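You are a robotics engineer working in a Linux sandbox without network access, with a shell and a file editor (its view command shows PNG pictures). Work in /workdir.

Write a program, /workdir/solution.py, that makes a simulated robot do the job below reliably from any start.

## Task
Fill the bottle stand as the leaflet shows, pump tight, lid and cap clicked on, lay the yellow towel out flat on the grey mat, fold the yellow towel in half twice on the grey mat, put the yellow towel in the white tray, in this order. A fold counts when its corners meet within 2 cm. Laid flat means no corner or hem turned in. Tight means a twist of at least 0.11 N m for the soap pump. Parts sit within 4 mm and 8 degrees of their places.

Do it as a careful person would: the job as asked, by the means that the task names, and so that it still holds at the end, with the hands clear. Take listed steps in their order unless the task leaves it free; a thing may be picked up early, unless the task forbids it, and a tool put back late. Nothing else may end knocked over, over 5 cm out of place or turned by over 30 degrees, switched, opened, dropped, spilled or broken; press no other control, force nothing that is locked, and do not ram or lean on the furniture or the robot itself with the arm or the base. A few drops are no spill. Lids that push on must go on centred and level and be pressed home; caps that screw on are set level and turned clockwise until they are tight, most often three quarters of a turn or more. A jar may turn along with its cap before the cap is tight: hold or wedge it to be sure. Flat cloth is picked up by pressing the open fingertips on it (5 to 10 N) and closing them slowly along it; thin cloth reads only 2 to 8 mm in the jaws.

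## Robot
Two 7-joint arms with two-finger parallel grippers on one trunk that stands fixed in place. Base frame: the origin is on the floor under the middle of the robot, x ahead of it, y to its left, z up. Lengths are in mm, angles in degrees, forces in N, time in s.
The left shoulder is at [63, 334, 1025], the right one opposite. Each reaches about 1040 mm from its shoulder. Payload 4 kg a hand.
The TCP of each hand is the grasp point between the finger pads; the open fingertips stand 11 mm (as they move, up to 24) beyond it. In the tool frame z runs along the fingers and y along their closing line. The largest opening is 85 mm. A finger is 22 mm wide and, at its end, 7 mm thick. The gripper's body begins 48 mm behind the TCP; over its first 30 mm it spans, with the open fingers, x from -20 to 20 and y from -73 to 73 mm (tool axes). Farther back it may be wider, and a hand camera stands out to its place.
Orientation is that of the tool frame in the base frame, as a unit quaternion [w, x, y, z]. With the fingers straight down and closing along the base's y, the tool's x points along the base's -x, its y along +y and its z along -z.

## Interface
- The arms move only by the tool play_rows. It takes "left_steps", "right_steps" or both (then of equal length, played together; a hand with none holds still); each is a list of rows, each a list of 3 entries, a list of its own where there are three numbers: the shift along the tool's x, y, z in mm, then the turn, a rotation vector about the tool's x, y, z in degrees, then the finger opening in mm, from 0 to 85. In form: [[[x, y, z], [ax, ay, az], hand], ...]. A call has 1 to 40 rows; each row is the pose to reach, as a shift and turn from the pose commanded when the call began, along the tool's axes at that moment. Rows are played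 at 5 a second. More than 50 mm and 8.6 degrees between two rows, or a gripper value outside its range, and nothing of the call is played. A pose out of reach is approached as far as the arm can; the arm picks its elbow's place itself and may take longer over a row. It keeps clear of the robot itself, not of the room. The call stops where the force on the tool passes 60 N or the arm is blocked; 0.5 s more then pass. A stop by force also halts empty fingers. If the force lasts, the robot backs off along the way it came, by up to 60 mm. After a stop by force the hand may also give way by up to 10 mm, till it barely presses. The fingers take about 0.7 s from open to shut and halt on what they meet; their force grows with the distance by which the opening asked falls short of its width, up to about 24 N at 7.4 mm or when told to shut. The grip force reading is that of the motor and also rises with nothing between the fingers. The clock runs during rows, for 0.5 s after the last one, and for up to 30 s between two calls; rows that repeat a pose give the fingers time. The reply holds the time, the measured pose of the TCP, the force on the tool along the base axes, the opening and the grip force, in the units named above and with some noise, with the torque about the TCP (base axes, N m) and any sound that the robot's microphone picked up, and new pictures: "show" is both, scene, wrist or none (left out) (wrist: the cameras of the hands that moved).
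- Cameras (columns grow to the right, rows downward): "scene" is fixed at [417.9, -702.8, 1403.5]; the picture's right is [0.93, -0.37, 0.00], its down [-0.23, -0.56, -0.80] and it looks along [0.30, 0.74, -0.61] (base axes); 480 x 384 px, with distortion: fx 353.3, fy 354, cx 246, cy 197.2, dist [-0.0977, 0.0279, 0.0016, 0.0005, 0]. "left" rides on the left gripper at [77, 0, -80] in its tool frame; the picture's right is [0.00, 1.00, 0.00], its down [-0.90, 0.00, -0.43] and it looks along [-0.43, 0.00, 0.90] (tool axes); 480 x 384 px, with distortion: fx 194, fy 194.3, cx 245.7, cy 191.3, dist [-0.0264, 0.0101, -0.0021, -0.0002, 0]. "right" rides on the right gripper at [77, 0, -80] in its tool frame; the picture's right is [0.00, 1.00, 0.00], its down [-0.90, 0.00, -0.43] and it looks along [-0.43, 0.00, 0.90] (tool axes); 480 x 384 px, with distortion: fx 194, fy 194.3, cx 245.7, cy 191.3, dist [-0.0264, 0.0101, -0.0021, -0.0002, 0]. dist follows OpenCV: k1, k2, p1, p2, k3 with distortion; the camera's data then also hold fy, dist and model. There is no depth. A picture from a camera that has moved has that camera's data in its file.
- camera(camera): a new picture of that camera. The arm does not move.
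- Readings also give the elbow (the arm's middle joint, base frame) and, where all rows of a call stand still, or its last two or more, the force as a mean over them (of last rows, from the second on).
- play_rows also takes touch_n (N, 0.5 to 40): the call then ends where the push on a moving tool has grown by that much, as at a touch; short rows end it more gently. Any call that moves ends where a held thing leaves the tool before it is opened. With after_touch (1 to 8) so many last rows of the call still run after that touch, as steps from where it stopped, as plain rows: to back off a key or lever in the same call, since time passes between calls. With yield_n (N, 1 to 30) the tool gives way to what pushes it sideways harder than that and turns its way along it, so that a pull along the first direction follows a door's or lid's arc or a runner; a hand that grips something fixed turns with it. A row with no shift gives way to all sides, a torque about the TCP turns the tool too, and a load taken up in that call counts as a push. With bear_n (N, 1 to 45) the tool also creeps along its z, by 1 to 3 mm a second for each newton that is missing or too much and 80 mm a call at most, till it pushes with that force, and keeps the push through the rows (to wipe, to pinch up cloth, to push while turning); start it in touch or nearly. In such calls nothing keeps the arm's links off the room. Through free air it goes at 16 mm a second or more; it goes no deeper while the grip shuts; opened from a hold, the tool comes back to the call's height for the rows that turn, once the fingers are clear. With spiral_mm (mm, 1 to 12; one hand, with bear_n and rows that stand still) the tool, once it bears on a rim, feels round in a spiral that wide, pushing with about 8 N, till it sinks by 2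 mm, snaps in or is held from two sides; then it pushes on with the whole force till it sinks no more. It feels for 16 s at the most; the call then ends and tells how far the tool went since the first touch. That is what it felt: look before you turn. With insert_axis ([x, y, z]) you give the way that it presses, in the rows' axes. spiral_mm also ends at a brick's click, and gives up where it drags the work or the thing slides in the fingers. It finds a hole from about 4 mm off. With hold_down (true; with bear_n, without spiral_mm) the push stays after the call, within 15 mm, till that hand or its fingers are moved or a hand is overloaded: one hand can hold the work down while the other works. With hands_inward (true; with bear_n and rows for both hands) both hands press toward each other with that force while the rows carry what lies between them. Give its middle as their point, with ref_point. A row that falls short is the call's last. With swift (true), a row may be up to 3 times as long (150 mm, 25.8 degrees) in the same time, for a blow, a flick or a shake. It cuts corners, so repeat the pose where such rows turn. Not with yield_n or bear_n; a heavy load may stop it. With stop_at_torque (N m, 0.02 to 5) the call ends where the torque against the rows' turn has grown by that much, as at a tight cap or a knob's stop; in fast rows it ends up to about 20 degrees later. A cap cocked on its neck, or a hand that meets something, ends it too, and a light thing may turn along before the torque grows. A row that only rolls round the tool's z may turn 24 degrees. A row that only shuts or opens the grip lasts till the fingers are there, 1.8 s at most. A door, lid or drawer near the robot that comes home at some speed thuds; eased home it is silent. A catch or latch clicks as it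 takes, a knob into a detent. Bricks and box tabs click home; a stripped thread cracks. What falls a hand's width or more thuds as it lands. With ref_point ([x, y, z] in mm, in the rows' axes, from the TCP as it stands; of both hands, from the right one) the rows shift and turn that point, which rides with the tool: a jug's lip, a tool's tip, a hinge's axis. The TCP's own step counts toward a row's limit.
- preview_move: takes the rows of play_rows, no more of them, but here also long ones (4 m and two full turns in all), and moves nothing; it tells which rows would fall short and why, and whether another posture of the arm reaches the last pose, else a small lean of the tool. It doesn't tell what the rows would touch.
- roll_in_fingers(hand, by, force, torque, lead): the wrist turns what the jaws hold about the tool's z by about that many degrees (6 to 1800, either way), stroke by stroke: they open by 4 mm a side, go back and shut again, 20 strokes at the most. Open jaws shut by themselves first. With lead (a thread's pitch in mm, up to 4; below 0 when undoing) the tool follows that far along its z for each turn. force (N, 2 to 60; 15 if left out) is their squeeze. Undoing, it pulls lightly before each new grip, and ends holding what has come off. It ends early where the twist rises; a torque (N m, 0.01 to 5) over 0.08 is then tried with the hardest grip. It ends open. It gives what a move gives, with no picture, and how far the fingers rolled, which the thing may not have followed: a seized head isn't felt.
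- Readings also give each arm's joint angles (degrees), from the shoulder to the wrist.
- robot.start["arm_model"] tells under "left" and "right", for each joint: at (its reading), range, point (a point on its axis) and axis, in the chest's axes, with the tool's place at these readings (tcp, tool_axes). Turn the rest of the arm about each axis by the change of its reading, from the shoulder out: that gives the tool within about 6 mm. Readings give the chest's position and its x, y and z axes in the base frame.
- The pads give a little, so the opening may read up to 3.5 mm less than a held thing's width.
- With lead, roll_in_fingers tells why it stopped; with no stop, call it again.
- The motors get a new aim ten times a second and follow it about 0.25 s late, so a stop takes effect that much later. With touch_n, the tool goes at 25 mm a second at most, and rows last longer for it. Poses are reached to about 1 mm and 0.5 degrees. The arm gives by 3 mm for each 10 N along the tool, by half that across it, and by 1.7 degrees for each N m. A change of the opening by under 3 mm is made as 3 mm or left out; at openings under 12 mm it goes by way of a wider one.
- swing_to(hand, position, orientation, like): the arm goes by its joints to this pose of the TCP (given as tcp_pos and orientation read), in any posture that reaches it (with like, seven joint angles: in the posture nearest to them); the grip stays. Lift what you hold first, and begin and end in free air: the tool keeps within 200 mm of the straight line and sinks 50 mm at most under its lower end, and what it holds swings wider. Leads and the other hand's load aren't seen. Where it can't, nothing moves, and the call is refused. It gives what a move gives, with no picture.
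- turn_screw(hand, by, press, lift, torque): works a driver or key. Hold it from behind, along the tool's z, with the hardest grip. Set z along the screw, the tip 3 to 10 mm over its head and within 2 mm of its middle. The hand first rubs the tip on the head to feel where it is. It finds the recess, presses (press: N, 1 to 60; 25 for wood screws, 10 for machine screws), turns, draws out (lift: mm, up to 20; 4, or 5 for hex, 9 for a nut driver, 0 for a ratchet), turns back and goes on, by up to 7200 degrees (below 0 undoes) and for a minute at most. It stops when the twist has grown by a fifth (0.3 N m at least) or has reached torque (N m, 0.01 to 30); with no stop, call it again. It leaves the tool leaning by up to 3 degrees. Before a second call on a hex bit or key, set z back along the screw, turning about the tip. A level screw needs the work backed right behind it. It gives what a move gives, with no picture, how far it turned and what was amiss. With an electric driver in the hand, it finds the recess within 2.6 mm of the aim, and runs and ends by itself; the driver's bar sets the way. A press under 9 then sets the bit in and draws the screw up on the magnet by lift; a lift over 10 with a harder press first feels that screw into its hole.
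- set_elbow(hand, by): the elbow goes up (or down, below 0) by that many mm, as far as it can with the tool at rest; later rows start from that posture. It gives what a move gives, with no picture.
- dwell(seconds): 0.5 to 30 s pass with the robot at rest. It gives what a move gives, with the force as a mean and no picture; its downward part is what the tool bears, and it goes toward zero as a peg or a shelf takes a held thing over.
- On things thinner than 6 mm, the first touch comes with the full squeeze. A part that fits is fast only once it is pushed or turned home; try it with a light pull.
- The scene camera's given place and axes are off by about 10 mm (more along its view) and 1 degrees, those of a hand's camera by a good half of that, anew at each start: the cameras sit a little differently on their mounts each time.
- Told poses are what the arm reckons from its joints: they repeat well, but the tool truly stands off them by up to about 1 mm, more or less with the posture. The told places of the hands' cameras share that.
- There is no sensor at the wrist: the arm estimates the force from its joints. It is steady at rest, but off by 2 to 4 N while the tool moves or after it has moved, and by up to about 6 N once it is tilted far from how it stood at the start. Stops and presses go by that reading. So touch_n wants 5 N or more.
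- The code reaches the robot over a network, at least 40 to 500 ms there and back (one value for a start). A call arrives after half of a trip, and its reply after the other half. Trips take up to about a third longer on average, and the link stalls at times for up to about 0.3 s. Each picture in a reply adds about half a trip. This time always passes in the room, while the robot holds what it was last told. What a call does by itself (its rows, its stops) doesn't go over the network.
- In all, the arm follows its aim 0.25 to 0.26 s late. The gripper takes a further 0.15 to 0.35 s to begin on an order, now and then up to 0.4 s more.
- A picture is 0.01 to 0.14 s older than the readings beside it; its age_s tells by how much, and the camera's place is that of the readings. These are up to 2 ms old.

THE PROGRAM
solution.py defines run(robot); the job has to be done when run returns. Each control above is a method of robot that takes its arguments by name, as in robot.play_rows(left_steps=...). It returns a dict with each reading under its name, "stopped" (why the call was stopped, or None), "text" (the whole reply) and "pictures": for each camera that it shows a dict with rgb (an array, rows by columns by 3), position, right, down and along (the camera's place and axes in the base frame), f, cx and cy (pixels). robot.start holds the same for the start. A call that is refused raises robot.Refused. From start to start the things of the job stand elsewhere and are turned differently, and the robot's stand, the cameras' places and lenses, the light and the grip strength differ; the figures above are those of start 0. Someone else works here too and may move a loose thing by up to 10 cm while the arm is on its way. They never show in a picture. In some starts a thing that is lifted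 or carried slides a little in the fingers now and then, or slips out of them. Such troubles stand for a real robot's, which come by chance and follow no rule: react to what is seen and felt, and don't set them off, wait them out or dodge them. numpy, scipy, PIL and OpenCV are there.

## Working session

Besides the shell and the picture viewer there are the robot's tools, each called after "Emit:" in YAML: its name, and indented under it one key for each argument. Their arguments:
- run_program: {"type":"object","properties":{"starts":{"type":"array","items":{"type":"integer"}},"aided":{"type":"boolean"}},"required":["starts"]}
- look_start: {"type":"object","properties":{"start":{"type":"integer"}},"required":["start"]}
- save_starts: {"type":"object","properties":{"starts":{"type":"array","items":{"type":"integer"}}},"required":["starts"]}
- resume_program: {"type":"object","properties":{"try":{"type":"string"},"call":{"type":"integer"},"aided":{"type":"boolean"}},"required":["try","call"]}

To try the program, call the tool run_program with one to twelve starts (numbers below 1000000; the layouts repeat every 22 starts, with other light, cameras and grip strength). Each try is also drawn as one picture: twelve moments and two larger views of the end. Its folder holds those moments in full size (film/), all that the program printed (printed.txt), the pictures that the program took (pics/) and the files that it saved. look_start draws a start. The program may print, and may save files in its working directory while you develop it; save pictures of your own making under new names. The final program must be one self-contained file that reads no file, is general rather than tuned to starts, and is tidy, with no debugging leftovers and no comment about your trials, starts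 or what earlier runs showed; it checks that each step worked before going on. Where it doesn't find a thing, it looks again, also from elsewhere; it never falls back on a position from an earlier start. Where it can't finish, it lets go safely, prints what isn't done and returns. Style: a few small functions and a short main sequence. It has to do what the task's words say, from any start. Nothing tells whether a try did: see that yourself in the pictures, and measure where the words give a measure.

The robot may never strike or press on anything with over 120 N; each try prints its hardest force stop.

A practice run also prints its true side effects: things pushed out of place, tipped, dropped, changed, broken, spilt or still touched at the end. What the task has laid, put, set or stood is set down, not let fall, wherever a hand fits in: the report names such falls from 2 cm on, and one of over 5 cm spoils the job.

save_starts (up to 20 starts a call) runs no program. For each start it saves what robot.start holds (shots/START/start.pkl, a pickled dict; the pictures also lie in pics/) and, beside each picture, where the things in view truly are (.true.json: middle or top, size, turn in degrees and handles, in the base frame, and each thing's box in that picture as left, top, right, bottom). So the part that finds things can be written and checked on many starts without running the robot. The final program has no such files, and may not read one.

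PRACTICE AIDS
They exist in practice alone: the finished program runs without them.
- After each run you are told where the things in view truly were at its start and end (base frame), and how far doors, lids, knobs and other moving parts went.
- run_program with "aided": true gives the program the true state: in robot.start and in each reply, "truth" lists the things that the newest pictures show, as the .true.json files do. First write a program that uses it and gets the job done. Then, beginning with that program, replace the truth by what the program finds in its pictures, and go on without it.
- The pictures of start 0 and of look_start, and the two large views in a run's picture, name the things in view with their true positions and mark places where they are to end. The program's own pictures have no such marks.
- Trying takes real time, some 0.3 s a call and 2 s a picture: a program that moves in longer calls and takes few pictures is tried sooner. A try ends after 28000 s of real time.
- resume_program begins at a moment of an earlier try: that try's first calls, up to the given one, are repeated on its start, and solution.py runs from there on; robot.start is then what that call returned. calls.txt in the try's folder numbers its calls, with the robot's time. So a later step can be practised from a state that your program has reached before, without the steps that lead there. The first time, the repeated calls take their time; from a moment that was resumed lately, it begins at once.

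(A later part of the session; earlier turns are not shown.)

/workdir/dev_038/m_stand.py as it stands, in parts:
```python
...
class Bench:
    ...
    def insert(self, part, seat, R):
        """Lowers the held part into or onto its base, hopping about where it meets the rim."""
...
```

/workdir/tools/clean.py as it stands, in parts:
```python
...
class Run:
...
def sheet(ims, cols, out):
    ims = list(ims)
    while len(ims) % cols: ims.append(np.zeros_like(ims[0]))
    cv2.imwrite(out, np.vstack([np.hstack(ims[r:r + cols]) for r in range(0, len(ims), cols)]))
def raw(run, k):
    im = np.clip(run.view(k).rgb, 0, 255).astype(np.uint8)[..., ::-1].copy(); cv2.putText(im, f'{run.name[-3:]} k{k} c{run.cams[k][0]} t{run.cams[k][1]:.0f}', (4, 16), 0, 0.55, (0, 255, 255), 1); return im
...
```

```bash
cd /workdir; cat dev/m_motion.py dev/devlog.py dev/xt.py dev/x25.py dev/m_main.py
```

```text
# ---------------------------------------------------------------- arms

UPPER_ARM, FOREARM, WRIST = 420.8, 314.4, 309.5


def tip_length(opening):
    """How far the fingertips stand beyond the TCP."""
    return np.sqrt(57.15 ** 2 - (opening / 2 - 5.5) ** 2) - 32.6


@lru_cache(None)
def finger_shape(opening):
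    """Points on the outside of one finger and of its knuckle, in tool axes."""
    y, tip, shut = opening / 2, tip_length(opening), 1 - opening / 85
    finger = chain([(11, y, tip - 40), (11, y, tip), (11, y + 7, tip), (11, y + 13, tip - 40)], 5)
    knuckle = chain([(19, 0, -48), (19, 12, -48), (19, y + 2, tip - 44), (11, y + 13, tip - 37), (14, y + 33, tip - 48),
                     (14, 73 - 8 * shut, 24 * shut - 87), (20, 38, -95)], 4)
    return [np.concatenate([part * (x, 1, 1) for x in (-1, 0, 1)]) for part in (finger, knuckle)]


@lru_cache(None)
def hand_shape(opening):
    """Points on the outside of the gripper and its camera, in tool axes."""
    parts = [part * (1, side, 1) for part in finger_shape(opening) for side in (-1, 1)]
    for spans in (((-55, -30), (-18, 18), (-115, -78)), ((60, 97), (-20, 20), (-115, -80)), ((35, 80), (-45, 45), (-160, -130))):
        parts.append(block(*(np.linspace(*span, 4) for span in spans)))
    return np.concatenate([*parts, drum((38, -78), (42, -120), (46, -170), (46, -220), (55, -WRIST), step=30)])


@lru_cache(None)
def finger_solids(opening):
    return [Solid(part * (1, side, 1)) for part in finger_shape(opening) for side in (-1, 1)]


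def hand_points(p, R, opening):
    return p + hand_shape(round(opening)) @ R.T


def insist(stop):
    """Makes trouble of a move that stopped."""
    if stop:
        raise (OutOfReach if stop == "out of reach" else Trouble)(f"a move stopped: {stop}")


class Hand:
    """One arm: where its tool is, what it reads and what it can reach."""

    def __init__(self, rig, name):
        self.rig, self.name = rig, name
        start = rig.reply
        model = start["arm_model"][name]
        self.shoulder = start["chest position"] + np.array(model["point"][1]) @ start["chest axes"]
        self.base_sign = np.sign(model["axis"][0][2])
        self.roll_sign = np.sign(np.dot(model["axis"][6], model["tool_axes"][2]))
        self.opening = min(85.0, self.read("width"))
        self.p, self.R = self.pose()
        picture = start["pictures"][name]
        self.camera = (picture["position"] - self.p) @ self.R
        self.camera_axes = self.R.T @ np.array([picture[axis] for axis in ("right", "down", "along")]).T
        self.mount, self.gain = np.zeros(6), np.ones(3)
        outward = 15 * np.sign(self.shoulder[1])
        self.rest = self.shoulder + 400 * toward(outward) + 10 * UP, aim(outward, 10)

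    def read(self, what):
        return np.array(self.rig.reply[f"{self.name}_{what}"], float)[()]

    def pose(self):
        return self.read("tcp_pos"), Rotation.from_quat(np.roll(self.read("orientation"), -1)).as_matrix()

    def bearing(self, point):
        return heading(point - self.shoulder)

    def posture(self, p, R):
        """Stretch, wrist bend, roll of the last joint, roll of forearm plus tool, and the elbow at its highest."""
        wrist = p - WRIST * R[:, 2]
        stretch = norm(wrist - self.shoulder)
        line = (wrist - self.shoulder) / stretch
        along = min(UPPER_ARM, (stretch ** 2 + UPPER_ARM ** 2 - FOREARM ** 2) / (2 * stretch))
        side = unit([-line[1], line[0], 0])
        elbow = self.shoulder + along * line + np.sqrt(UPPER_ARM ** 2 - along ** 2) * unit(UP - line[2] * line)
        fore = unit(wrist - elbow)
        hinge = cross(fore, R[:, 2])
        hinge = hinge * np.sign(hinge @ side) + 0.15 * side
        carried = swing_between(fore, R[:, 2]) @ side
        last, whole = (np.degrees(np.arctan2(-v @ R[:, 0], -v @ R[:, 1])) for v in (hinge, carried))
        return stretch, angle_between(fore, R[:, 2]), last, whole, elbow

    def ease(self, p, R, least_bend=0.0):
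        """Room to the nearest limit of the arm: 1 is comfortable, under 0 out of reach."""
        stretch, bend, last, whole, _ = self.posture(p, R)
        return min((731 - stretch) / 40, (stretch - 300) / 40, (114 - bend) / 15, 1 + (bend - least_bend) / 20,
                   (170 - max(abs(last), abs(whole))) / 30, 1.0)

    def twisted(self):
        joints = self.read("joint angles")
        return joints[5] < 5 or abs(joints[4]) > 110

    def within_reach(self, p, R):
        """The axes, leant away from the shoulder as far as a stretched arm needs."""
        for tilt in range(0, 60, 2):
            leant = lean(self.bearing(p), tilt) @ R
            if norm(p - WRIST * leant[:, 2] - self.shoulder) < 724:
                break
        return leant

    def spine(self, p, R):
        """Points along the middle of the arm."""
        return chain([self.shoulder, self.posture(p, R)[4], p - WRIST * R[:, 2], p - 150 * R[:, 2]], 8)

    def line(self, start, end):
        """The straight way between two poses, rolling the way round that the last joint allows, and its turn."""
        (p0, R0), (p1, R1) = start[:2], end[:2]
        tip = turn_of(swing_between(R0[:, 2], R1[:, 2]))
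        roll = turn_of((turn(tip) @ R0).T @ R1)[2]

        def at(share):
            return p0 + (p1 - p0) * share, turn(tip * share) @ R0 @ turn(roll * share * UP)

        if abs(roll) + norm(tip) > 20:
            rolls = [self.posture(*at(share))[3] for share in np.linspace(0, 1, 9)]
            roll -= 360 * np.round(np.unwrap(rolls, period=360)[-1] / 360)
        return at, np.hypot(roll, norm(tip))


class Rig:
    """The robot, with its newest readings and moves in the base frame."""

    def __init__(self, robot):
        self.robot, self.reply, self.snaps = robot, robot.start, 0
        self.hands = self.left, self.right = Hand(self, "left"), Hand(self, "right")

    def other(self, hand):
        return self.right if hand is self.left else self.left

    def nearest(self, point):
        return min(self.hands, key=lambda hand: norm(hand.shoulder - point))

    def play(self, tracks, **options):
        """Plays {hand: [(place, axes, opening), ...]}; tells why it stopped, or None."""
        for first in range(0, max(1, len(next(iter(tracks.values()))) - 1), 39):
            rows = {h.name + "_steps": [[((p - h.p) @ h.R).tolist(), turn_of(h.R.T @ R).tolist(), float(g)]
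                                        for p, R, g in track[first:first + 40]] for h, track in tracks.items()}
            try:
                self.reply = self.robot.play_rows(**rows, **options)
            except self.robot.Refused as refusal:
                raise Trouble(f"a move was refused: {refusal}") from refusal
            self.snaps += "snap" in self.reply["text"]
            stop = self.reply["stopped"] or ("out of reach" if "short by" in self.reply["text"] else None)
            for hand, track in tracks.items():
                hand.p, hand.R, hand.opening = *hand.pose(), track[first:first + 40][-1][2]
            if stop:
                return stop
        return None

    def tracks(self, ways, step, swing):
        """Rows through {hand: [(place, axes, opening), ...]}; None keeps a value."""
        tracks = {hand: [(hand.p, hand.R, hand.opening)] for hand in ways}
        for goals in zip(*ways.values()):
            legs, count = {}, 1
            for hand, goal in zip(ways, goals):
                last = tracks[hand][-1]
                goal = [old if new is None else new for new, old in zip(goal, last)]
                at, turned = hand.line(last, goal)
                legs[hand] = at, goal[2]
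                count = max(count, int(np.ceil(max(norm(goal[0] - last[0]) / step, turned / swing))))
            for hand, (at, opening) in legs.items():
                tracks[hand] += [(*at(k / count), opening) for k in range(1, count + 1)]
        return {hand: track[1:] for hand, track in tracks.items()}

    def follow(self, ways, step=40.0, swing=7.0, **options):
        """Moves through way points; any stop is trouble."""
        insist(self.play(self.tracks(ways, step, swing), **options))

    def go(self, hand, p=None, R=None, opening=None, **options):
        self.follow({hand: [(p, R, opening)]}, **options)

    def travel(self, goals, height):
        """Takes {hand: (place, axes, opening)} there through free air at a safe height, and lets the arms settle."""
        ways = {}
        for hand, (p, R, opening) in goals.items():
            rise, over = at_height(hand.p, max(hand.p[2], height)), at_height(p, max(p[2], height))
            ways[hand] = [(rise, hand.R, None), (over, R, opening), (p, R, None), (p, R, None)]
        tracks = {hand: [(p, hand.within_reach(p, R), g) for p, R, g in track[:-2]] + track[-2:]
                  for hand, track in self.tracks(ways, 75.0, 15.0).items()}
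        insist(self.play(tracks, swift=True))

    def fly(self, hand, p, R, opening, height):
        """Takes an empty hand to a pose through free air; by its joints where the straight way would twist the arm."""
        at = hand.line((at_height(hand.p, max(hand.p[2], height)), hand.R), (at_height(p, max(p[2], height)), R))[0]
        if not hand.twisted() and all(hand.ease(q, hand.within_reach(q, axes), 30) > 0 for q, axes in map(at, np.linspace(0.1, 0.9, 9))):
            with suppress(OutOfReach):
                return self.travel({hand: (p, R, opening)}, height)
        rise, over = (at_height(q, max(q[2], height + 60)) for q in (hand.p, p))
        with suppress(OutOfReach):
            self.go(hand, rise, hand.within_reach(rise, hand.R), opening)
        self.swing(hand, over, hand.within_reach(over, R))
        self.travel({hand: (p, R, opening)}, p[2])

    def feel(self, hand, p, force=6.0):
        """Goes toward a place till the tool touches something; tells how far short it stopped."""
        stop = self.play(self.tracks({hand: [(p, None, None)]}, 5.0, 7.0), touch_n=force)
        if stop and "as much as was asked" not in stop:
            insist(stop)
        return norm(hand.p - p)

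    def press(self, hand, force, rows=4):
        """Bears straight down."""
        self.play({hand: [(hand.p, hand.R, hand.opening)] * rows}, bear_n=force, insert_axis=(-UP @ hand.R).tolist())

    def swing(self, hand, p, R):
        """Goes to a pose by the joints, ending with the elbow up; by way of its rest where there is no other."""
        _, bend, last, _, elbow = hand.posture(p, R)
        upper, wrist = elbow - hand.shoulder, p - WRIST * R[:, 2]
        like = [hand.base_sign * heading(upper), angle_between(upper, UP), 0, angle_between(upper, wrist - elbow),
                0, bend, hand.roll_sign * last]
        goal = dict(position=np.asarray(p, float).tolist(), orientation=np.roll(Rotation.from_matrix(R).as_quat(), 1).tolist())
        for attempt in range(4):
            with suppress(self.robot.Refused):
                self.reply = self.robot.swing_to(hand=hand.name, **goal, **({"like": np.array(like).tolist()} if attempt < 3 else {}))
                hand.p, hand.R = hand.pose()
                return
            with suppress(OutOfReach):
                self.go(hand, hand.rest[0] + 50 * attempt * UP, hand.rest[1])
        raise OutOfReach("the arm finds no way")


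# ---- development aids
import os, time, pickle, json, re, traceback
START = int(re.search(r'start(\d+)', os.getcwd()).group(1)) if re.search(r'start(\d+)', os.getcwd()) else -1
_LOG = open('log.txt', 'a') if START >= 0 else None
np.set_printoptions(precision=1, suppress=True, linewidth=200)
def log(*a):
    print(*[round(float(x), 2) if isinstance(x, (float, np.floating)) else x for x in a], file=_LOG, flush=True)
class Spy:
    def __init__(s, robot):
        s._r = robot; s.start = robot.start; s.Refused = robot.Refused; s.n = 0; s.t0 = time.time(); s.last = robot.start; s.truth = robot.start.get('truth'); s.T = {}; s.rig = None
        s.note(s.truth)
    def note(s, truth):
        for t in truth or []: s.T.setdefault(t['name'], {}).update(t)
    def __getattr__(s, name):
        def call(**kw):
            try:
                r = getattr(s._r, name)(**kw)
            except s.Refused as e:
                log('REFUSED', name, e); raise
            s.n += 1
            if 'time_s' in r: s.last = r
            if r.get('truth') is not None: s.truth = r['truth']; s.note(s.truth)
            hs = [h for h in ('left', 'right') if h + '_steps' in kw or kw.get('hand') == h]
            o = {k: (v if not isinstance(v, list) else np.round(v, 2).tolist()) for k, v in kw.items() if not k.endswith('_steps')}
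            msg = f"#{s.n} t={r.get('time_s')} rt={time.time()-s.t0:.0f} {name} {o}"
            if 'time_s' in r:
                for h in hs:
                    msg += f" | {h[0]} n={len(kw.get(h+'_steps',[]))} p={r[h+'_tcp_pos']} w={r[h+'_width']} gf={r[h+'_grip_force']} F={r[h+'_ft_force']} Tz={r[h+'_torque'][2]} q={np.round(r[h+'_joint angles']).astype(int).tolist()}"
            extra = [l for l in r['text'].split('\n') if not re.match(r'(left_|right_|chest|time_s|taken|left joints allow|right joints allow)', l)]
            log(msg, *(['>>', *extra] if extra else []))
            for cam, pic in r['pictures'].items():
                os.makedirs('v', exist_ok=True)
                h = getattr(s.rig, cam, None)
                pickle.dump({'cam': cam, 'pic': pic, 'state': {k: v for k, v in s.last.items() if k not in ('pictures', 'arm_model', 'truth')}, 'truth': r.get('truth'),
                             'mount': h and h.mount, 'gain': h and h.gain}, open(f'v/{s.n:03d}_{cam}.pkl', 'wb'))
            return r
        return call
    def thing(s, name, key='centre'):
        return next((t for t in s.truth if t['name'] == name and key in t), None)
def report(robot, bench, tag, things=None):
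    for t in things or bench.things:
        k = robot.T.get(t.name)
        if k is None or t.p is None: log('TRUTH', tag, t.name, 'missing', t.p, k); continue
        q = t.local(t.points()); c = t.place((q.min(0) + q.max(0)) / 2)
        log('TRUTH', tag, t.name, 'err', c - k['centre'], 'yaw', wrap(heading(t.R[:, 0]) - k['yaw'] - 90), 'true', k['centre'], k['yaw'], k['tilt'])

def tc(robot): return np.array(robot.T['yellow towel']['own_corners'])
D = dict(until=1e9, passes=0)
def aided(f):
    return lambda W, *a: f(W, W.rig.robot, *a) if W.rig.robot.truth else None
spread = lambda c: round(float(norm(c[:, None, :2] - c[None, :, :2]).max()))
def local(origin, x, y):
    F = frame(at_height(origin, 744), heading(x)); s = np.sign(F.R[:, 1] @ y)
    return lambda p: (F.local(np.asarray(p)) * (1, s, 1)).round().astype(int)
@aided
def report_seen(W, robot, cloth):
    c = tc(robot); log('SEEN', robot.n, robot.T['yellow towel']['lies_open'], f'{cloth.area / 292 / 312:.2f}', c[:, :2].astype(int).tolist(),
                       [(round(float(k.score), 2), int(norm(c[:, :2] - k.p[:2]).min())) for k in cloth.corners[:5]])
    if W.rig.reply['time_s'] > D['until'] and (cloth.area > 0.62 * AREA or W.rig.reply['time_s'] > D['until'] + 150): raise TimeoutError
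@aided
def report_before(W, robot, ahead): D['c0'], D['ahead'] = tc(robot), np.round(ahead, 1).tolist()
@aided
def report_half(W, robot, want, seen, ahead, aside):
    c0, c1 = D['c0'], tc(robot)
    L = local(want[:2].mean(0), want[0] + want[1] - want[2] - want[3], want[1] - want[0])
    l0 = L(c0); fix = sorted(np.argsort(l0[:, 0])[2:], key=lambda k: l0[k, 1]); mov = sorted(np.argsort(l0[:, 0])[:2], key=lambda k: l0[k, 1])
    D['order'] = [fix[1], mov[1], mov[0], fix[0]]
    log('F1', json.dumps(dict(n=robot.n, t=W.rig.reply['time_s'], v=D['v'], before=L(c0[fix + mov]).tolist(), after=L(c1[fix + mov]).tolist(), aim=D['ahead'], got=np.round([ahead, aside]).T.tolist(),
                              quad=seen.round(1).tolist(), pics=D['looks'][-2:])))
    D['last'] = None
@aided
def report_quarter(W, robot, points):
    q, c = W.quarter, tc(robot)[D['order']]
    L = local(c[0], q[0] + q[1] - q[2] - q[3], q[0] - q[1]); there = abs(W.tray.local(q.mean(0))[:2]).max() < 100
    tag = 'T' if there else 'S' if points is None else 'Q'
    log('F' + tag, json.dumps(dict(n=robot.n, t=W.rig.reply['time_s'], v=D['v'], after=L(c).tolist(), before=D['last'], spread=spread(c), got=points and L(points)[:, :2].tolist(), seen=points and spread(np.array(points)),
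                                   quad=q.round(1).tolist(), pics=D['looks'][-1:] if points else [], top=robot.T['yellow towel']['top_z'], off=W.tray.local(np.array(robot.T['yellow towel']['centre']))[:2].round().tolist())))
    D['last'] = L(c).tolist()
@aided
def report_tray(W, robot):
    k = robot.T.get('white tray'); log('TRAY', robot.n, W.tray.p, heading(W.tray.R[:, 0]), k and (k.get('centre'), k.get('yaw')))
def report_pass(W): D['passes'] += 1
D['looks'] = []; D['v'] = '-'
_close = Laundry.close_view
def close_view(self, hand, point):
    view = _close(self, hand, point); D['looks'].append(self.rig.robot.n); return view
Laundry.close_view = close_view
def towel_only(robot, rig):
    mat, views = get_ready(rig); B = Bench(rig, mat, views)
    try: Laundry(rig, mat, [B.stand]).do_towel(); log('DONE', rig.reply['time_s'])
    except Trouble as e: log('FAILED', e)
    clear_hands(rig)
def run(robot):
    robot = Spy(robot); rig = robot.rig = Rig(robot)
    try: job(robot, rig)
    except TimeoutError: log('TIME')
    except Exception: log(traceback.format_exc())

def job(robot, rig):
    if START % 22 in (18, 21):
        D['until'] = 1400
        _init = Laundry.__init__
        def init(self, *a):
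            log('BOTTLES', rig.reply['time_s']); _init(self, *a)
        Laundry.__init__ = init
        log('UNDONE', do_job(rig), rig.reply['time_s']); clear_hands(rig)
        return
    D['until'] = 800
    mat, views = get_ready(rig); B = Bench(rig, mat, views)
    parts = (B.soap, B.jar, B.gargle, B.cap, B.lid, B.pump)
    for part in parts: part.p, part.R = B.seat_of(part), B.stand.R
    W = Laundry(rig, mat, [B.stand, *parts])
    for k in range(3):
        try: W.do_towel(); log('DONE', rig.reply['time_s'])
        except Trouble as e: log('FAILED', e)
        if rig.reply['time_s'] > D['until'] - 200: break
    clear_hands(rig)


# ---------------------------------------------------------------- the job

def get_ready(rig):
    """Finds the mat and calibrates the hands' cameras on it; gives the mat and the views taken."""
    for hand in rig.hands:
        rig.swing(hand, *hand.rest)
    mat, views = find_mat(rig), []
    for hand in reversed(rig.hands):
        if norm(hand.shoulder - mat.p) < 900:
            views += calibrate(hand, mat)
            rig.fly(hand, *hand.rest, 85, mat.p[2] + 190)
    return mat, views


def clear_hands(rig):
    """Takes both hands, open, up and back to their rests."""
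    for hand in rig.hands:
        with suppress(Trouble):
            if norm(hand.p - hand.rest[0]) > 20:
                rig.go(hand, opening=85)
                rig.fly(hand, *hand.rest, 85, TABLE_GUESS + 200)


def do_job(rig):
    """Does the steps in their order; gives those that are not done."""
    mat, views = get_ready(rig)
    bench, undone = Bench(rig, mat, views), []
    bench.survey()
    steps = [(f"the {part.name} is not in its place", partial(bench.bring, part)) for part in (bench.jar, bench.gargle, bench.soap)]
    steps += [("the soap pump is not tight", bench.tighten)]
    steps += [(f"the {part.name} is not clicked on", partial(bench.click, part)) for part in (bench.lid, bench.cap)]
    steps += [("the towel is not folded and in the tray", lambda: Laundry(rig, mat, bench.others()).do_towel())]
    for lack, step in steps:
        try:
            step()
        except (Trouble, TimeUp, ValueError) as trouble:
            undone.append(f"{lack} ({trouble})")
            clear_hands(rig)
    return undone


def run(robot):
    rig = Rig(robot)
    try:
        undone = do_job(rig)
    except Trouble as trouble:
        undone = [f"no step was begun ({trouble})"]
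    clear_hands(rig)
    print("Not done: " + "; ".join(undone) + "." if undone else "The job is done.")
```

```bash
cd /workdir; cat tools/ends038.py | head -40; python3 tools/ends038.py; cat tools/ft.py; ls runs 2>/dev/null | tail -3; ls | head -50
```

```text
END={209:[[683,-164,747],[679,-170,767],[694,-169,759],[685,-167,752]],
210:[[694,-167,747],[700,-183,747],[674,-165,759],[692,-163,756]],
211:[[682,-164,747],[690,-166,754],[698,-173,755],[683,-168,768]],
212:[[692,-189,753],[695,-187,758],[678,-185,764],[689,-191,747]],
213:[[676,-149,747],[691,-154,750],[700,-155,753],[685,-151,766]],
214:[[666,-202,752],[664,-203,747],[657,-204,764],[674,-200,758]],
215:[[685,-213,767],[677,-204,747],[695,-210,753],[698,-210,759]],
216:[[294,-715,750],[283,-727,753],[279,-724,759],[275,-709,766]],
217:[[675,-152,747],[683,-170,747],[667,-152,763],[685,-153,751]],
218:[[680,-156,747],[683,-148,754],[694,-154,755],[676,-151,765]],
219:[[308,-708,753],[303,-715,758],[294,-699,767],[304,-695,751]],
220:[[670,-180,752],[678,-185,747],[666,-185,768],[682,-186,758]]}
MID={209:(636,-253),210:(628,-247),211:(626,-250),212:(625,-268),213:(631,-237),214:(611,-284),215:(624,-288),216:(183,-713),217:(623,-240),218:(630,-237),219:(201,-704),220:(621,-271)}
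import sys,json,glob,numpy as np
f=lambda c:str(np.asarray(c).round().astype(int).tolist()).replace(' ','')
for run in sys.argv[1].split(','):
  for p in sorted(glob.glob(f'/workdir/runs/{run}_start*/log.txt'),key=lambda p:int(p.split('start')[1].split('/')[0])):
    st=p.split('start')[1].split('/')[0]; plan=''
    for l in open(p):
        if l.startswith('PLAN tray'): plan=' '.join(l.split()[3:7])
        if l.startswith('PINCH'): w='/'.join(x.split(': ')[1] for x in l.strip()[7:-1].split(', '))
        if l.startswith('FT '):
            try:
                d=json.loads(l[3:]); a=np.array(d['after']); b=np.array(d['before'])
                print(run,st,d['v'],f"#{d['n']}",plan,'w'+w,f"S{d['spread']}/{d.get('seen')}",f(b[1:,:2]),'shift',f((a-b)[1:,:2]),'z',f(a[:,2]),'off',d.get('off'))
            except Exception as e: pass
038_start218
038_start219
038_start220
__pycache__
dev
dev_021
dev_022
dev_025
dev_027
dev_028
dev_029
dev_031
dev_032
dev_034
dev_035
dev_036
dev_037
dev_038
pics
runs
shots
solution.py
start0
sur
tools
viz
```

```bash
cd /workdir; python3 tools/ft.py 036,037 | cut -c1-200; cat tools/ortho.py; cat tools/clean.py
```

```text
036 100 - #438 right -92 0 -2 w15.6 S20/16 [[8,9],[16,16],[4,14]] shift [[-2,-4],[-2,-2],[-4,-2]] z [3,8,12,21] off [-4.0, 2.0]
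036 102 - #487 right -91 0 -3 w16.8 S25/13 [[7,12],[7,23],[-3,16]] shift [[-1,-2],[1,0],[0,4]] z [3,7,4,17] off [-2.0, 4.0]
036 103 - #449 right -93 0 10 w15.2 S44/16 [[11,0],[14,3],[1,11]] shift [[31,-8],[30,-9],[30,-11]] z [3,3,8,18] off [-11.0, 3.0]
036 107 - #412 right -91 0 0 w18.0 S40/13 [[3,3],[6,6],[-11,4]] shift [[31,-11],[34,-12],[40,-14]] z [3,4,9,28] off [-6.0, 0.0]
036 110 - #474 right -90 0 -4 w18.4 S35/12 [[1,8],[4,10],[-10,7]] shift [[27,-13],[31,-15],[33,-14]] z [3,6,10,27] off [-7.0, 7.0]
037 113 - #124 right -121 8 -10 w16.7 S15/15 [[3,2],[7,-3],[-8,0]] shift [[-3,-2],[-2,-1],[-2,-4]] z [3,9,16,23] off [10.0, 18.0]
037 114 - #439 right -125 4 -4 w17.2 S16/17 [[5,7],[7,4],[-6,6]] shift [[-2,-5],[-1,-4],[-3,0]] z [3,9,14,20] off [-10.0, -1.0]
037 116 - #204 right -132 8 0 w13.9 S36/13 [[6,2],[18,-3],[1,2]] shift [[14,-5],[17,-3],[20,-6]] z [3,3,3,17] off [3.0, 16.0]
037 119 - #133 right -121 8 -7 w15.6 S22/21 [[4,-2],[5,0],[-13,5]] shift [[-4,2],[-1,0],[-3,5]] z [3,9,15,18] off [-9.0, -7.0]
037 119 - #355 right -124 8 -4 w15.6 S21/18 [[5,15],[12,12],[-4,11]] shift [[-4,1],[-3,1],[-6,8]] z [3,7,13,18] off [-6.0, -1.0]
037 121 - #264 right -123 4 -4 w14.7 S16/44 [[11,2],[16,8],[5,5]] shift [[-3,-7],[-7,-4],[-10,-2]] z [3,9,13,20] off [-2.0, 0.0]
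037 124 - #177 right -126 4 -3 w14.0 S14/15 [[8,1],[18,-3],[6,-2]] shift [[-2,-6],[-5,-2],[-6,-1]] z [3,8,14,22] off [-9.0, 0.0]
037 131 - #455 right -152 0 -23 w14.8 S19/17 [[9,2],[8,-2],[-5,-5]] shift [[-4,-7],[-6,-4],[-9,1]] z [6,10,15,22] off [2.0, 3.0]
037 137 - #139 right -119 0 -12 w16.0 S14/14 [[10,-3],[15,0],[9,-3]] shift [[-11,5],[-13,8],[-21,11]] z [3,8,13,19] off [1.0, -3.0]
037 137 - #383 right -119 0 -12 w15.7 S17/18 [[3,2],[13,-4],[2,-8]] shift [[-4,3],[-6,7],[-12,11]] z [3,8,15,20] off [2.0, -6.0]
import sys, glob, cv2, numpy as np
sys.path.insert(0, '/workdir/dev')
from lib import *
ns = load('geometry', 'motion', 'view', 'things', 'stand', 'towel'); ns['log'] = lambda *a: None
def V(f):
    d = pk(f); return view_of(ns, f, d['mount'], d['gain'])
def pair(run, n):
    fs = sorted(glob.glob(f'/workdir/runs/{run}/v/*.pkl'), key=lambda f: int(f.split('/')[-1].split('_')[0])); i = next(k for k, f in enumerate(fs) if int(f.split('/')[-1].split('_')[0]) == n)
    return [V(f) for f in fs[i - 1:i + 1]]
def towel(v): return next((t for t in v.truth or [] if t['name'] == 'yellow towel'), None)
def scene(run, z=747):
    st = int(run.split('start')[1]) % 22; T = shot(st)[1]; tr = T['white tray']; m = T['grey mat']; m = m.get('centre') or m['top']
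    return ns['frame']((m[0], m[1], z), -45 if st in (18, 21) else 0), ns['frame']((tr.get('centre') or tr['top']), tr['yaw'])
def cloth_of(run, n, z=747):
    vs = pair(run, n); return ns['Cloth'](vs, *scene(run, z)), vs
def ortho(run, n, size=250, pitch=1.25, z=747, text=''):
    cl, vs = cloth_of(run, n, z); t = towel(vs[1]) or towel(vs[0])
    c = cl.middle if cl.area > 3000 else np.array(t['centre'])
    F = ns['frame']((c[0], c[1], z), ns['heading'](cl.plane.R[:, 0])); g = F.grid(size, pitch)[::-1, ::-1]
    v = max(vs, key=lambda v: v.shows(cl.ring).sum())
    im = np.clip(v.colours(g), 0, 255).astype(np.uint8)[..., ::-1].copy()
    P = lambda p: tuple(int(x) for x in ((size - F.local(np.array(p, float))[[1, 0]]) / pitch))
    if t:
        for k, p in enumerate(t['own_corners']): cv2.circle(im, P(p), 2, (0, 0, 255), -1); cv2.putText(im, str(k), P(p), 0, 0.5, (0, 0, 255), 1)
    for k in cl.corners[:5] if size > 150 else []:
        if k.score > 0: cv2.circle(im, P(k.p), 6, (255, 100, 0), 1); cv2.putText(im, f'{k.score:.1f}', P(k.p - k.inward * 22 + F.R @ (-5, 12, 0)), 0, 0.4, (255, 255, 255), 1)
    if os.environ.get('E'):
        for e in sorted(cl.edges(), key=lambda e: -e.score)[:4]:
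            cv2.line(im, P(e.ends[0]), P(e.ends[1]), (255, 0, 255), 1); cv2.putText(im, f'{e.score:.2f}', P(e.ends.mean(0) + e.inward * 20), 0, 0.45, (160, 0, 0), 1)
    cv2.putText(im, f"{run.split('start')[1]}:{n} o={t and t['lies_open']} a={cl.area / 292 / 312:.2f} {text}", (3, 12), 0, 0.45, (0, 255, 255), 1)
    return im
def sheet(ims, cols, out):
    while len(ims) % cols: ims.append(np.zeros_like(ims[0]))
    cv2.imwrite(out, np.vstack([np.hstack(ims[r:r + cols]) for r in range(0, len(ims), cols)]))
if __name__ == '__main__':
    out, cols, size, pitch, run = sys.argv[1], int(sys.argv[2]), float(sys.argv[3]), float(sys.argv[4]), sys.argv[5]
    sheet([ortho(f'{run}_start{a.split(":")[0]}', int(a.split(':')[1]), size, pitch, float(os.environ.get('Z', 747))) for a in sys.argv[6:]], cols, out)
import sys, glob, json, cv2, numpy as np, types
sys.path.insert(0, '/workdir/dev')
from lib import *
from PIL import Image
ns = load('geometry', 'motion', 'view', 'things', 'stand', 'towel'); ns['log'] = lambda *a: None
for k in 'seen before half quarter tray pass'.split(): ns['report_'+k]=lambda *a: None
globals().update({k: v for k, v in ns.items() if not k.startswith('__')})
CAM = np.array([77, 0, -80.]); AX = np.array([[0, 1, 0], [-0.9026, 0, -0.4305], [-0.4305, 0, 0.9026]]).T
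class Run:
    def __init__(s, name):
        s.dir = f'/workdir/runs/{name}'; s.name = name; s.layout = int(name.split('start')[1]) % 22
        s.pics = [(int(f.split('/')[-1].split('_')[0]), f.split('_')[-1][:-5], f[:-5]) for f in sorted(glob.glob(s.dir + '/pics/*.json'), key=lambda f: int(f.split('/')[-1].split('_')[0]))]
        s.pics = [p for p in s.pics if p[0]]
        s.cams = [(int(l.split()[0]), float(l.split()[1])) for l in open(s.dir + '/calls.txt') if 'camera' in l]
        s.T = shot(s.layout)[1]; m = s.T['grey mat']
        s.mat = Thing('grey mat', [(block((-190, 190), (-190, 190), (-4, 0)), GREY)], sides=4); s.mat.p = np.array(m['top'], float); s.mat.R = turn(m['yaw'] * UP); face_away(s.mat, 90)
        s.mount, s.gain = {}, {}
        f = s.dir + '/calib.pkl'
        if os.path.exists(f): s.mount, s.gain, s.mat.p, s.mat.R = pk(f); return
        for hand in ('right', 'left'):
            ks = [k for k, p in enumerate(s.pics) if p[1] == hand][:5]
            if not ks or ks[-1] > 12: continue
            views = [s.view(k) for k in ks]
            s.gain[hand] = MAT_GREY / np.median([v.colours(s.mat.grid(120, 30)) for v in views], (0, 1, 2))
            views = [s.view(k) for k in ks]
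            seen, s.mount[hand] = fit(s.mat, views, [10, 10, 0.01, 0.01, 0.01, 1, 6, 6, 6, .6, .6, .6], reaches=(20, 8, 3, 2))
        pickle.dump((s.mount, s.gain, s.mat.p, s.mat.R), open(f, 'wb'))
    def view(s, k, width=85):
        n, hand, f = s.pics[k]; pic = json.load(open(f + '.json')); pic['rgb'] = np.array(Image.open(f + '.png').convert('RGB'))
        A = np.array([pic[a] for a in ('right', 'down', 'along')]).T; R = A @ AX.T; p = np.array(pic['position']) - R @ CAM
        h = types.SimpleNamespace(gain=s.gain.get(hand, np.ones(3)), mount=s.mount.get(hand, np.zeros(6)), read=lambda w: width, pose=lambda: (p, R))
        return View(pic, h)
    def list(s, a=0, b=None):
        for k in range(len(s.pics))[a:b]:
            v = s.view(k); d = v.axes[:, 2]
            print(k, s.pics[k][:2], s.cams[k], v.position.round())
def sheet(ims, cols, out):
    ims = list(ims)
    while len(ims) % cols: ims.append(np.zeros_like(ims[0]))
    cv2.imwrite(out, np.vstack([np.hstack(ims[r:r + cols]) for r in range(0, len(ims), cols)]))
def raw(run, k):
    im = np.clip(run.view(k).rgb, 0, 255).astype(np.uint8)[..., ::-1].copy(); cv2.putText(im, f'{run.name[-3:]} k{k} c{run.cams[k][0]} t{run.cams[k][1]:.0f}', (4, 16), 0, 0.55, (0, 255, 255), 1); return im
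def flat(run, k, c, size=150, pitch=1.0, z=758, text=''):
    v = run.view(k); F = frame((c[0], c[1], z), heading(run.mat.R[:, 0])); g = F.grid(size, pitch)[::-1, ::-1]
    im = np.clip(v.colours(g), 0, 255).astype(np.uint8)[..., ::-1].copy(); cv2.putText(im, f'{run.name[-3:]} k{k} t{run.cams[k][1]:.0f} {text}', (3, 12), 0, 0.45, (0, 0, 255), 1)
    return im, lambda p: tuple(int(round(x)) for x in ((size - F.local(np.array(p, float))[[1, 0]]) / pitch))
```

```bash
cd /workdir; grep -h -B1 -A3 "PLAN slide" runs/037_start*/log.txt | head -0; for f in runs/037_start*/log.txt; do grep -A6 "PLAN slide" $f | grep "bear_n" | head -2 | cut -c1-220; done | head -24; grep -h SHUT runs/037_start*/log.txt | awk '{printf "%s/%s ", $2,$4}' | fold -w 200 | head -12
```

```text
#99 t=215.8 rt=451 play_rows {'bear_n': 6, 'insert_axis': [-0.21, 0.0, 0.98]} | l n=4 p=[778.3, 10.0, 774.0] w=70.7 gf=1.5 F=[-0.8, 1.2, 5.7] Tz=0.01 q=[29, 78, 37, 22, -39, 73, 14]
#100 t=220.5 rt=483 play_rows {'bear_n': 6, 'insert_axis': [-0.21, 0.0, 0.98]} | l n=20 p=[753.5, 19.8, 769.0] w=71.8 gf=1.5 F=[-0.4, 2.9, 3.7] Tz=-0.16 q=[32, 77, 45, 26, -45, 76, -95]
#414 t=896.9 rt=2909 play_rows {'bear_n': 6, 'insert_axis': [-0.28, 0.0, 0.96]} | l n=4 p=[785.4, -1.4, 774.3] w=70.7 gf=0.9 F=[0.7, -1.3, 4.2] Tz=0.0 q=[24, 74, 3, 29, -6, 61, 8]
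#415 t=901.7 rt=2940 play_rows {'bear_n': 6, 'insert_axis': [-0.28, 0.0, 0.96]} | l n=21 p=[752.4, 17.3, 767.9] w=73.3 gf=2.2 F=[-1.6, -1.8, 6.6] Tz=-0.07 q=[28, 76, 18, 25, -18, 73, -104]
#183 t=412.4 rt=1079 play_rows {'bear_n': 6, 'insert_axis': [-0.27, -0.0, 0.96]} | l n=4 p=[783.3, -15.6, 775.4] w=70.7 gf=1.0 F=[-1.5, 0.0, 4.6] Tz=-0.04 q=[28, 75, 14, 25, -16, 64, 9]
#184 t=417.1 rt=1111 play_rows {'bear_n': 6, 'insert_axis': [-0.28, 0.0, 0.96]} | l n=20 p=[752.7, 20.0, 770.9] w=72.4 gf=1.6 F=[0.4, -0.2, 4.8] Tz=-0.24 q=[30, 73, 28, 32, -29, 69, -96]
#206 t=497.6 rt=1356 play_rows {'bear_n': 6, 'insert_axis': [-0.41, 0.0, 0.91]} | l n=4 p=[816.3, -11.6, 776.4] w=70.8 gf=0.5 F=[-2.8, 2.4, 3.6] Tz=0.04 q=[26, 73, 13, 33, -19, 51, 14]
#207 t=502.6 rt=1391 play_rows {'bear_n': 6, 'insert_axis': [-0.41, 0.0, 0.91]} | l n=21 p=[750.8, 18.8, 772.2] w=72.4 gf=0.9 F=[-0.4, 0.8, 4.3] Tz=-0.13 q=[31, 73, 30, 33, -31, 68, -100]
#108 t=230.6 rt=505 play_rows {'bear_n': 6, 'insert_axis': [-0.2, -0.01, 0.98]} | l n=4 p=[774.7, 5.3, 774.8] w=70.5 gf=1.1 F=[-0.4, 1.7, 4.3] Tz=-0.05 q=[25, 77, 11, 21, -13, 71, 9]
#109 t=235.4 rt=535 play_rows {'bear_n': 6, 'insert_axis': [-0.21, -0.01, 0.98]} | l n=21 p=[751.6, 20.6, 771.3] w=71.6 gf=1.6 F=[-0.2, 1.7, 5.8] Tz=-0.05 q=[30, 72, 26, 34, -27, 67, -99]
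#243 t=547.1 rt=1665 play_rows {'bear_n': 6, 'insert_axis': [-0.27, 0.0, 0.96]} | l n=4 p=[789.8, -0.2, 772.9] w=70.8 gf=1.8 F=[-3.5, 1.8, 5.2] Tz=-0.13 q=[23, 76, -5, 25, 3, 63, 6]
#244 t=551.8 rt=1698 play_rows {'bear_n': 6, 'insert_axis': [-0.28, 0.0, 0.96]} | l n=20 p=[753.0, 18.5, 768.6] w=72.0 gf=2.4 F=[-0.6, 2.0, 3.8] Tz=-0.1 q=[26, 75, 10, 25, -10, 72, -101]
#156 t=397.6 rt=1087 play_rows {'bear_n': 6, 'insert_axis': [-0.34, -0.0, 0.94]} | l n=4 p=[799.6, -7.8, 777.0] w=70.6 gf=0.2 F=[0.0, 1.7, 3.3] Tz=0.08 q=[23, 73, 0, 31, -2, 56, 7]
#157 t=402.4 rt=1121 play_rows {'bear_n': 6, 'insert_axis': [-0.34, -0.0, 0.94]} | l n=20 p=[752.1, 20.9, 772.3] w=71.8 gf=1.7 F=[0.2, 1.9, 4.6] Tz=0.04 q=[27, 74, 16, 26, -16, 72, -98]
#430 t=917.6 rt=1822 play_rows {'bear_n': 6, 'insert_axis': [0.07, -0.0, 1.0]} | r n=4 p=[346.3, -495.9, 775.6] w=70.5 gf=0.4 F=[-2.7, -1.3, 3.5] Tz=0.15 q=[104, -62, 106, 126, 71, 64, -41]
#431 t=923.7 rt=1849 play_rows {'bear_n': 6, 'insert_axis': [0.07, -0.0, 1.0]} | r n=27 p=[478.8, -590.6, 773.3] w=70.5 gf=1.5 F=[-1.2, -2.0, 8.1] Tz=0.11 q=[119, -53, 135, 98, 48, 50, -165]
#119 t=258.8 rt=602 play_rows {'bear_n': 6, 'insert_axis': [-0.27, 0.0, 0.96]} | r n=4 p=[788.5, -11.7, 776.0] w=70.3 gf=0.9 F=[0.6, -0.3, 2.9] Tz=-0.18 q=[16, 77, -34, 28, 34, 64, -1]
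#120 t=261.9 rt=621 play_rows {'bear_n': 6, 'insert_axis': [-0.27, 0.0, 0.96]} | r n=12 p=[756.5, -179.2, 774.8] w=70.3 gf=0.6 F=[1.0, 0.8, 3.6] Tz=-0.23 q=[6, 76, -33, 26, 33, 81, 24]
-0.04/4.3 2.28/6.7 1.92/4.8 7.33/4.8 6.28/6.0 8.25/4.1 2.38/6.5 2.05/3.6 2.71/5.3 2.04/4.1 8.86/4.1 6.84/9.1 7.71/3.1 6.18/4.8 6.96/4.8 2.38/6.7 2.11/5.3 2.8/5.5 2.12/4.8 6.76/9.6 13.58/12.5 16.92/8.4
 15.74/8.9 5.68/3.6 7.36/11.5 6.38/0.0 2.63/2.4 2.47/3.1 2.11/5.3 1.99/6.0 2.92/4.8 2.05/8.9 5.81/8.9 15.17/10.8 14.23/7.2 19.06/7.7 5.87/11.3 3.66/4.3 6.28/5.3 6.21/4.8 6.52/4.3 6.78/8.4 12.83/7.6 4.
78/6.5 3.5/6.8 4.28/7.6 6.27/6.5 4.64/6.5 6.3/4.8 2.89/4.4 5.42/7.2 7.57/6.1 7.73/4.0 7.48/4.8 5.72/3.6 2.52/4.8 2.6/5.5 5.44/8.0 13.41/4.4 14.55/7.6 2.63/0.0 6.76/11.2 2.6/0.0 3.0/0.0 3.0/0.0 8.03/8.
7 9.15/6.8 9.24/4.0 8.13/8.4 4.32/4.8 2.93/4.4 7.33/6.8 6.1/6.5 6.05/8.4 6.22/4.4 3.11/6.1 2.97/4.0 3.51/4.8 3.85/0.0 3.76/2.5 1.91/4.9 2.58/6.5 2.29/6.1 5.41/10.3 10.3/17.1 12.31/14.4 11.13/7.2 2.92/
0.0 6.68/8.4 2.7/0.0 3.8/0.0 1.7/0.0 5.99/5.3 6.45/3.0 5.28/6.5 9.19/4.6 7.28/32.7 9.51/21.7 4.78/6.8 3.52/6.1 3.35/3.4 2.62/4.9 2.88/3.4 2.18/6.5 2.5/5.7 3.25/5.7 3.45/4.6 2.4/5.7 2.92/4.9 2.77/4.6 3
.05/4.6 5.68/8.4 3.42/4.2 5.97/2.7 9.41/6.8 2.04/10.6 7.18/6.5 4.92/2.3 -0.54/14.1 1.2/0.0 5.06/7.6 5.69/6.8 10.46/7.6 5.25/1.5 2.5/0.0 -0.0/0.0 36.34/35.0 7.46/17.9 8.48/4.6 5.34/0.0 -0.92/5.2 2.85/3
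.9 2.57/7.3 3.22/4.7 2.6/5.7 7.19/4.7 7.2/6.0 8.79/4.4 2.71/5.2 3.23/4.4 2.91/5.2 2.33/4.4 9.67/6.5 7.64/7.3 11.77/3.9 6.78/0.0 6.26/0.0 4.46/0.0 5.63/11.2 4.96/7.5 6.37/9.1 6.11/6.8 6.43/3.6 6.24/3.6
 4.65/4.4 10.62/15.6 10.32/12.0 8.21/12.7 9.55/8.8 5.46/10.9 5.54/8.1 5.95/3.1 5.66/5.2 4.48/18.5 2.7/6.5 6.97/1.3 3.21/4.4 7.5/0.0 7.57/3.1 2.48/6.5 2.79/6.0 2.69/6.0 2.91/5.2 6.04/11.7 10.52/17.7 2.
4/4.4 2.93/4.4 2.93/4.4 3.59/6.0 3.2/5.6 8.99/4.8 7.74/4.4 8.17/4.4 7.61/5.3 2.94/4.1 2.69/6.0 5.99/8.3 11.53/14.5 13.62/7.7 11.08/4.4 11.09/7.7 9.12/6.5 3.66/4.1 3.61/6.0 3.03/4.4 2.93/4.4 2.81/5.3 3
.33/4.4 11.26/10.0 7.84/4.8 12.55/2.7 2.9/5.6 2.92/4.8 2.21/0.0 3.06/4.0 3.12/4.8 2.88/6.8 6.82/4.4 9.79/9.9 6.33/9.2 9.7/2.9 7.34/4.8 5.08/6.4 2.84/9.7 8.97/6.4 4.19/4.4 3.09/5.9 2.88/6.4 6.16/7.9 19
.27/6.8 6.47/12.1 3.32/0.0 6.64/7.3 8.58/6.8 3.3/2.4 5.01/5.3 7.84/7.9 5.54/6.4 2.82/4.8 1.94/12.1 2.99/5.9 4.27/7.3 6.34/12.1 16.31/7.3 6.76/12.8 5.63/2.4 6.09/5.3 6.82/3.5 5.4/0.0 8.38/2.9 1.29/0.0 
1.51/4.0 3.02/4.8 2.41/5.2 5.11/8.5 10.09/16.0 14.21/13.7 14.81/4.0 13.87/10.0 9.89/4.0 7.25/8.8 7.64/6.0 5.47/6.8 5.25/4.4 6.48/5.2 3.66/2.9 8.18/6.8 9.44/4.0 5.5/3.2 3.51/2.9 2.64/4.0 2.1/5.6 2.53/4
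```

```bash
cd /workdir; ls runs/038_start210 runs/038_start210/film | head -40; python3 - <<'E'
import json,glob
for p in sorted(glob.glob('/workdir/runs/03[67]_start*/log.txt')):
    for l in open(p):
        if l[:3] in('FT ','FS ') :
            d=json.loads(l[3:]); print(p.split('/')[3][-3:],l[:2],d['spread'],d['top'],end=' | ')
E
python3 - <<'E'
import sys; sys.path.insert(0,'/workdir/tools')
from clean import *
ims=[]
for s in (210,217,213,215,212,214):
    r=Run(f'038_start{s}'); n=len(r.pics)
    for k in (n-4,n-2):
        im=raw(r,k); ims.append(im)
sheet([cv2.resize(i,(400,320)) for i in ims],4,'/workdir/viz/f1.png')
E
```

```text
runs/038_start210:
calib.pkl
calls.txt
film
film.png
pics
printed.txt
solution.py

runs/038_start210/film:
00_0s.png
01_39s.png
02_80s.png
03_110s.png
04_161s.png
05_235s.png
06_341s.png
07_483s.png
08_675s.png
09_789s.png
10_925s.png
11_1054s.png
100 FS 23 783.0 | 100 FT 20 793.0 | 102 FS 24 782.0 | 102 FT 25 791.0 | 103 FS 15 781.0 | 103 FT 44 781.0 | 107 FS 16 782.0 | 107 FT 40 793.0 | 110 FS 15 784.0 | 110 FT 35 794.0 | 115 FS 16 784.0 | 113 FS 14 780.0 | 113 FT 15 790.0 | 114 FS 13 783.0 | 114 FT 16 780.0 | 116 FS 18 783.0 | 116 FT 36 788.0 | 119 FS 19 783.0 | 119 FT 22 784.0 | 119 FS 17 784.0 | 119 FT 21 786.0 | 121 FS 18 783.0 | 121 FT 16 783.0 | 124 FS 18 777.0 | 124 FT 14 783.0 | 131 FS 15 777.0 | 131 FT 19 786.0 | 137 FS 15 783.0 | 137 FT 14 785.0 | 137 FS 14 774.0 | 137 FT 17 787.0 | 
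```

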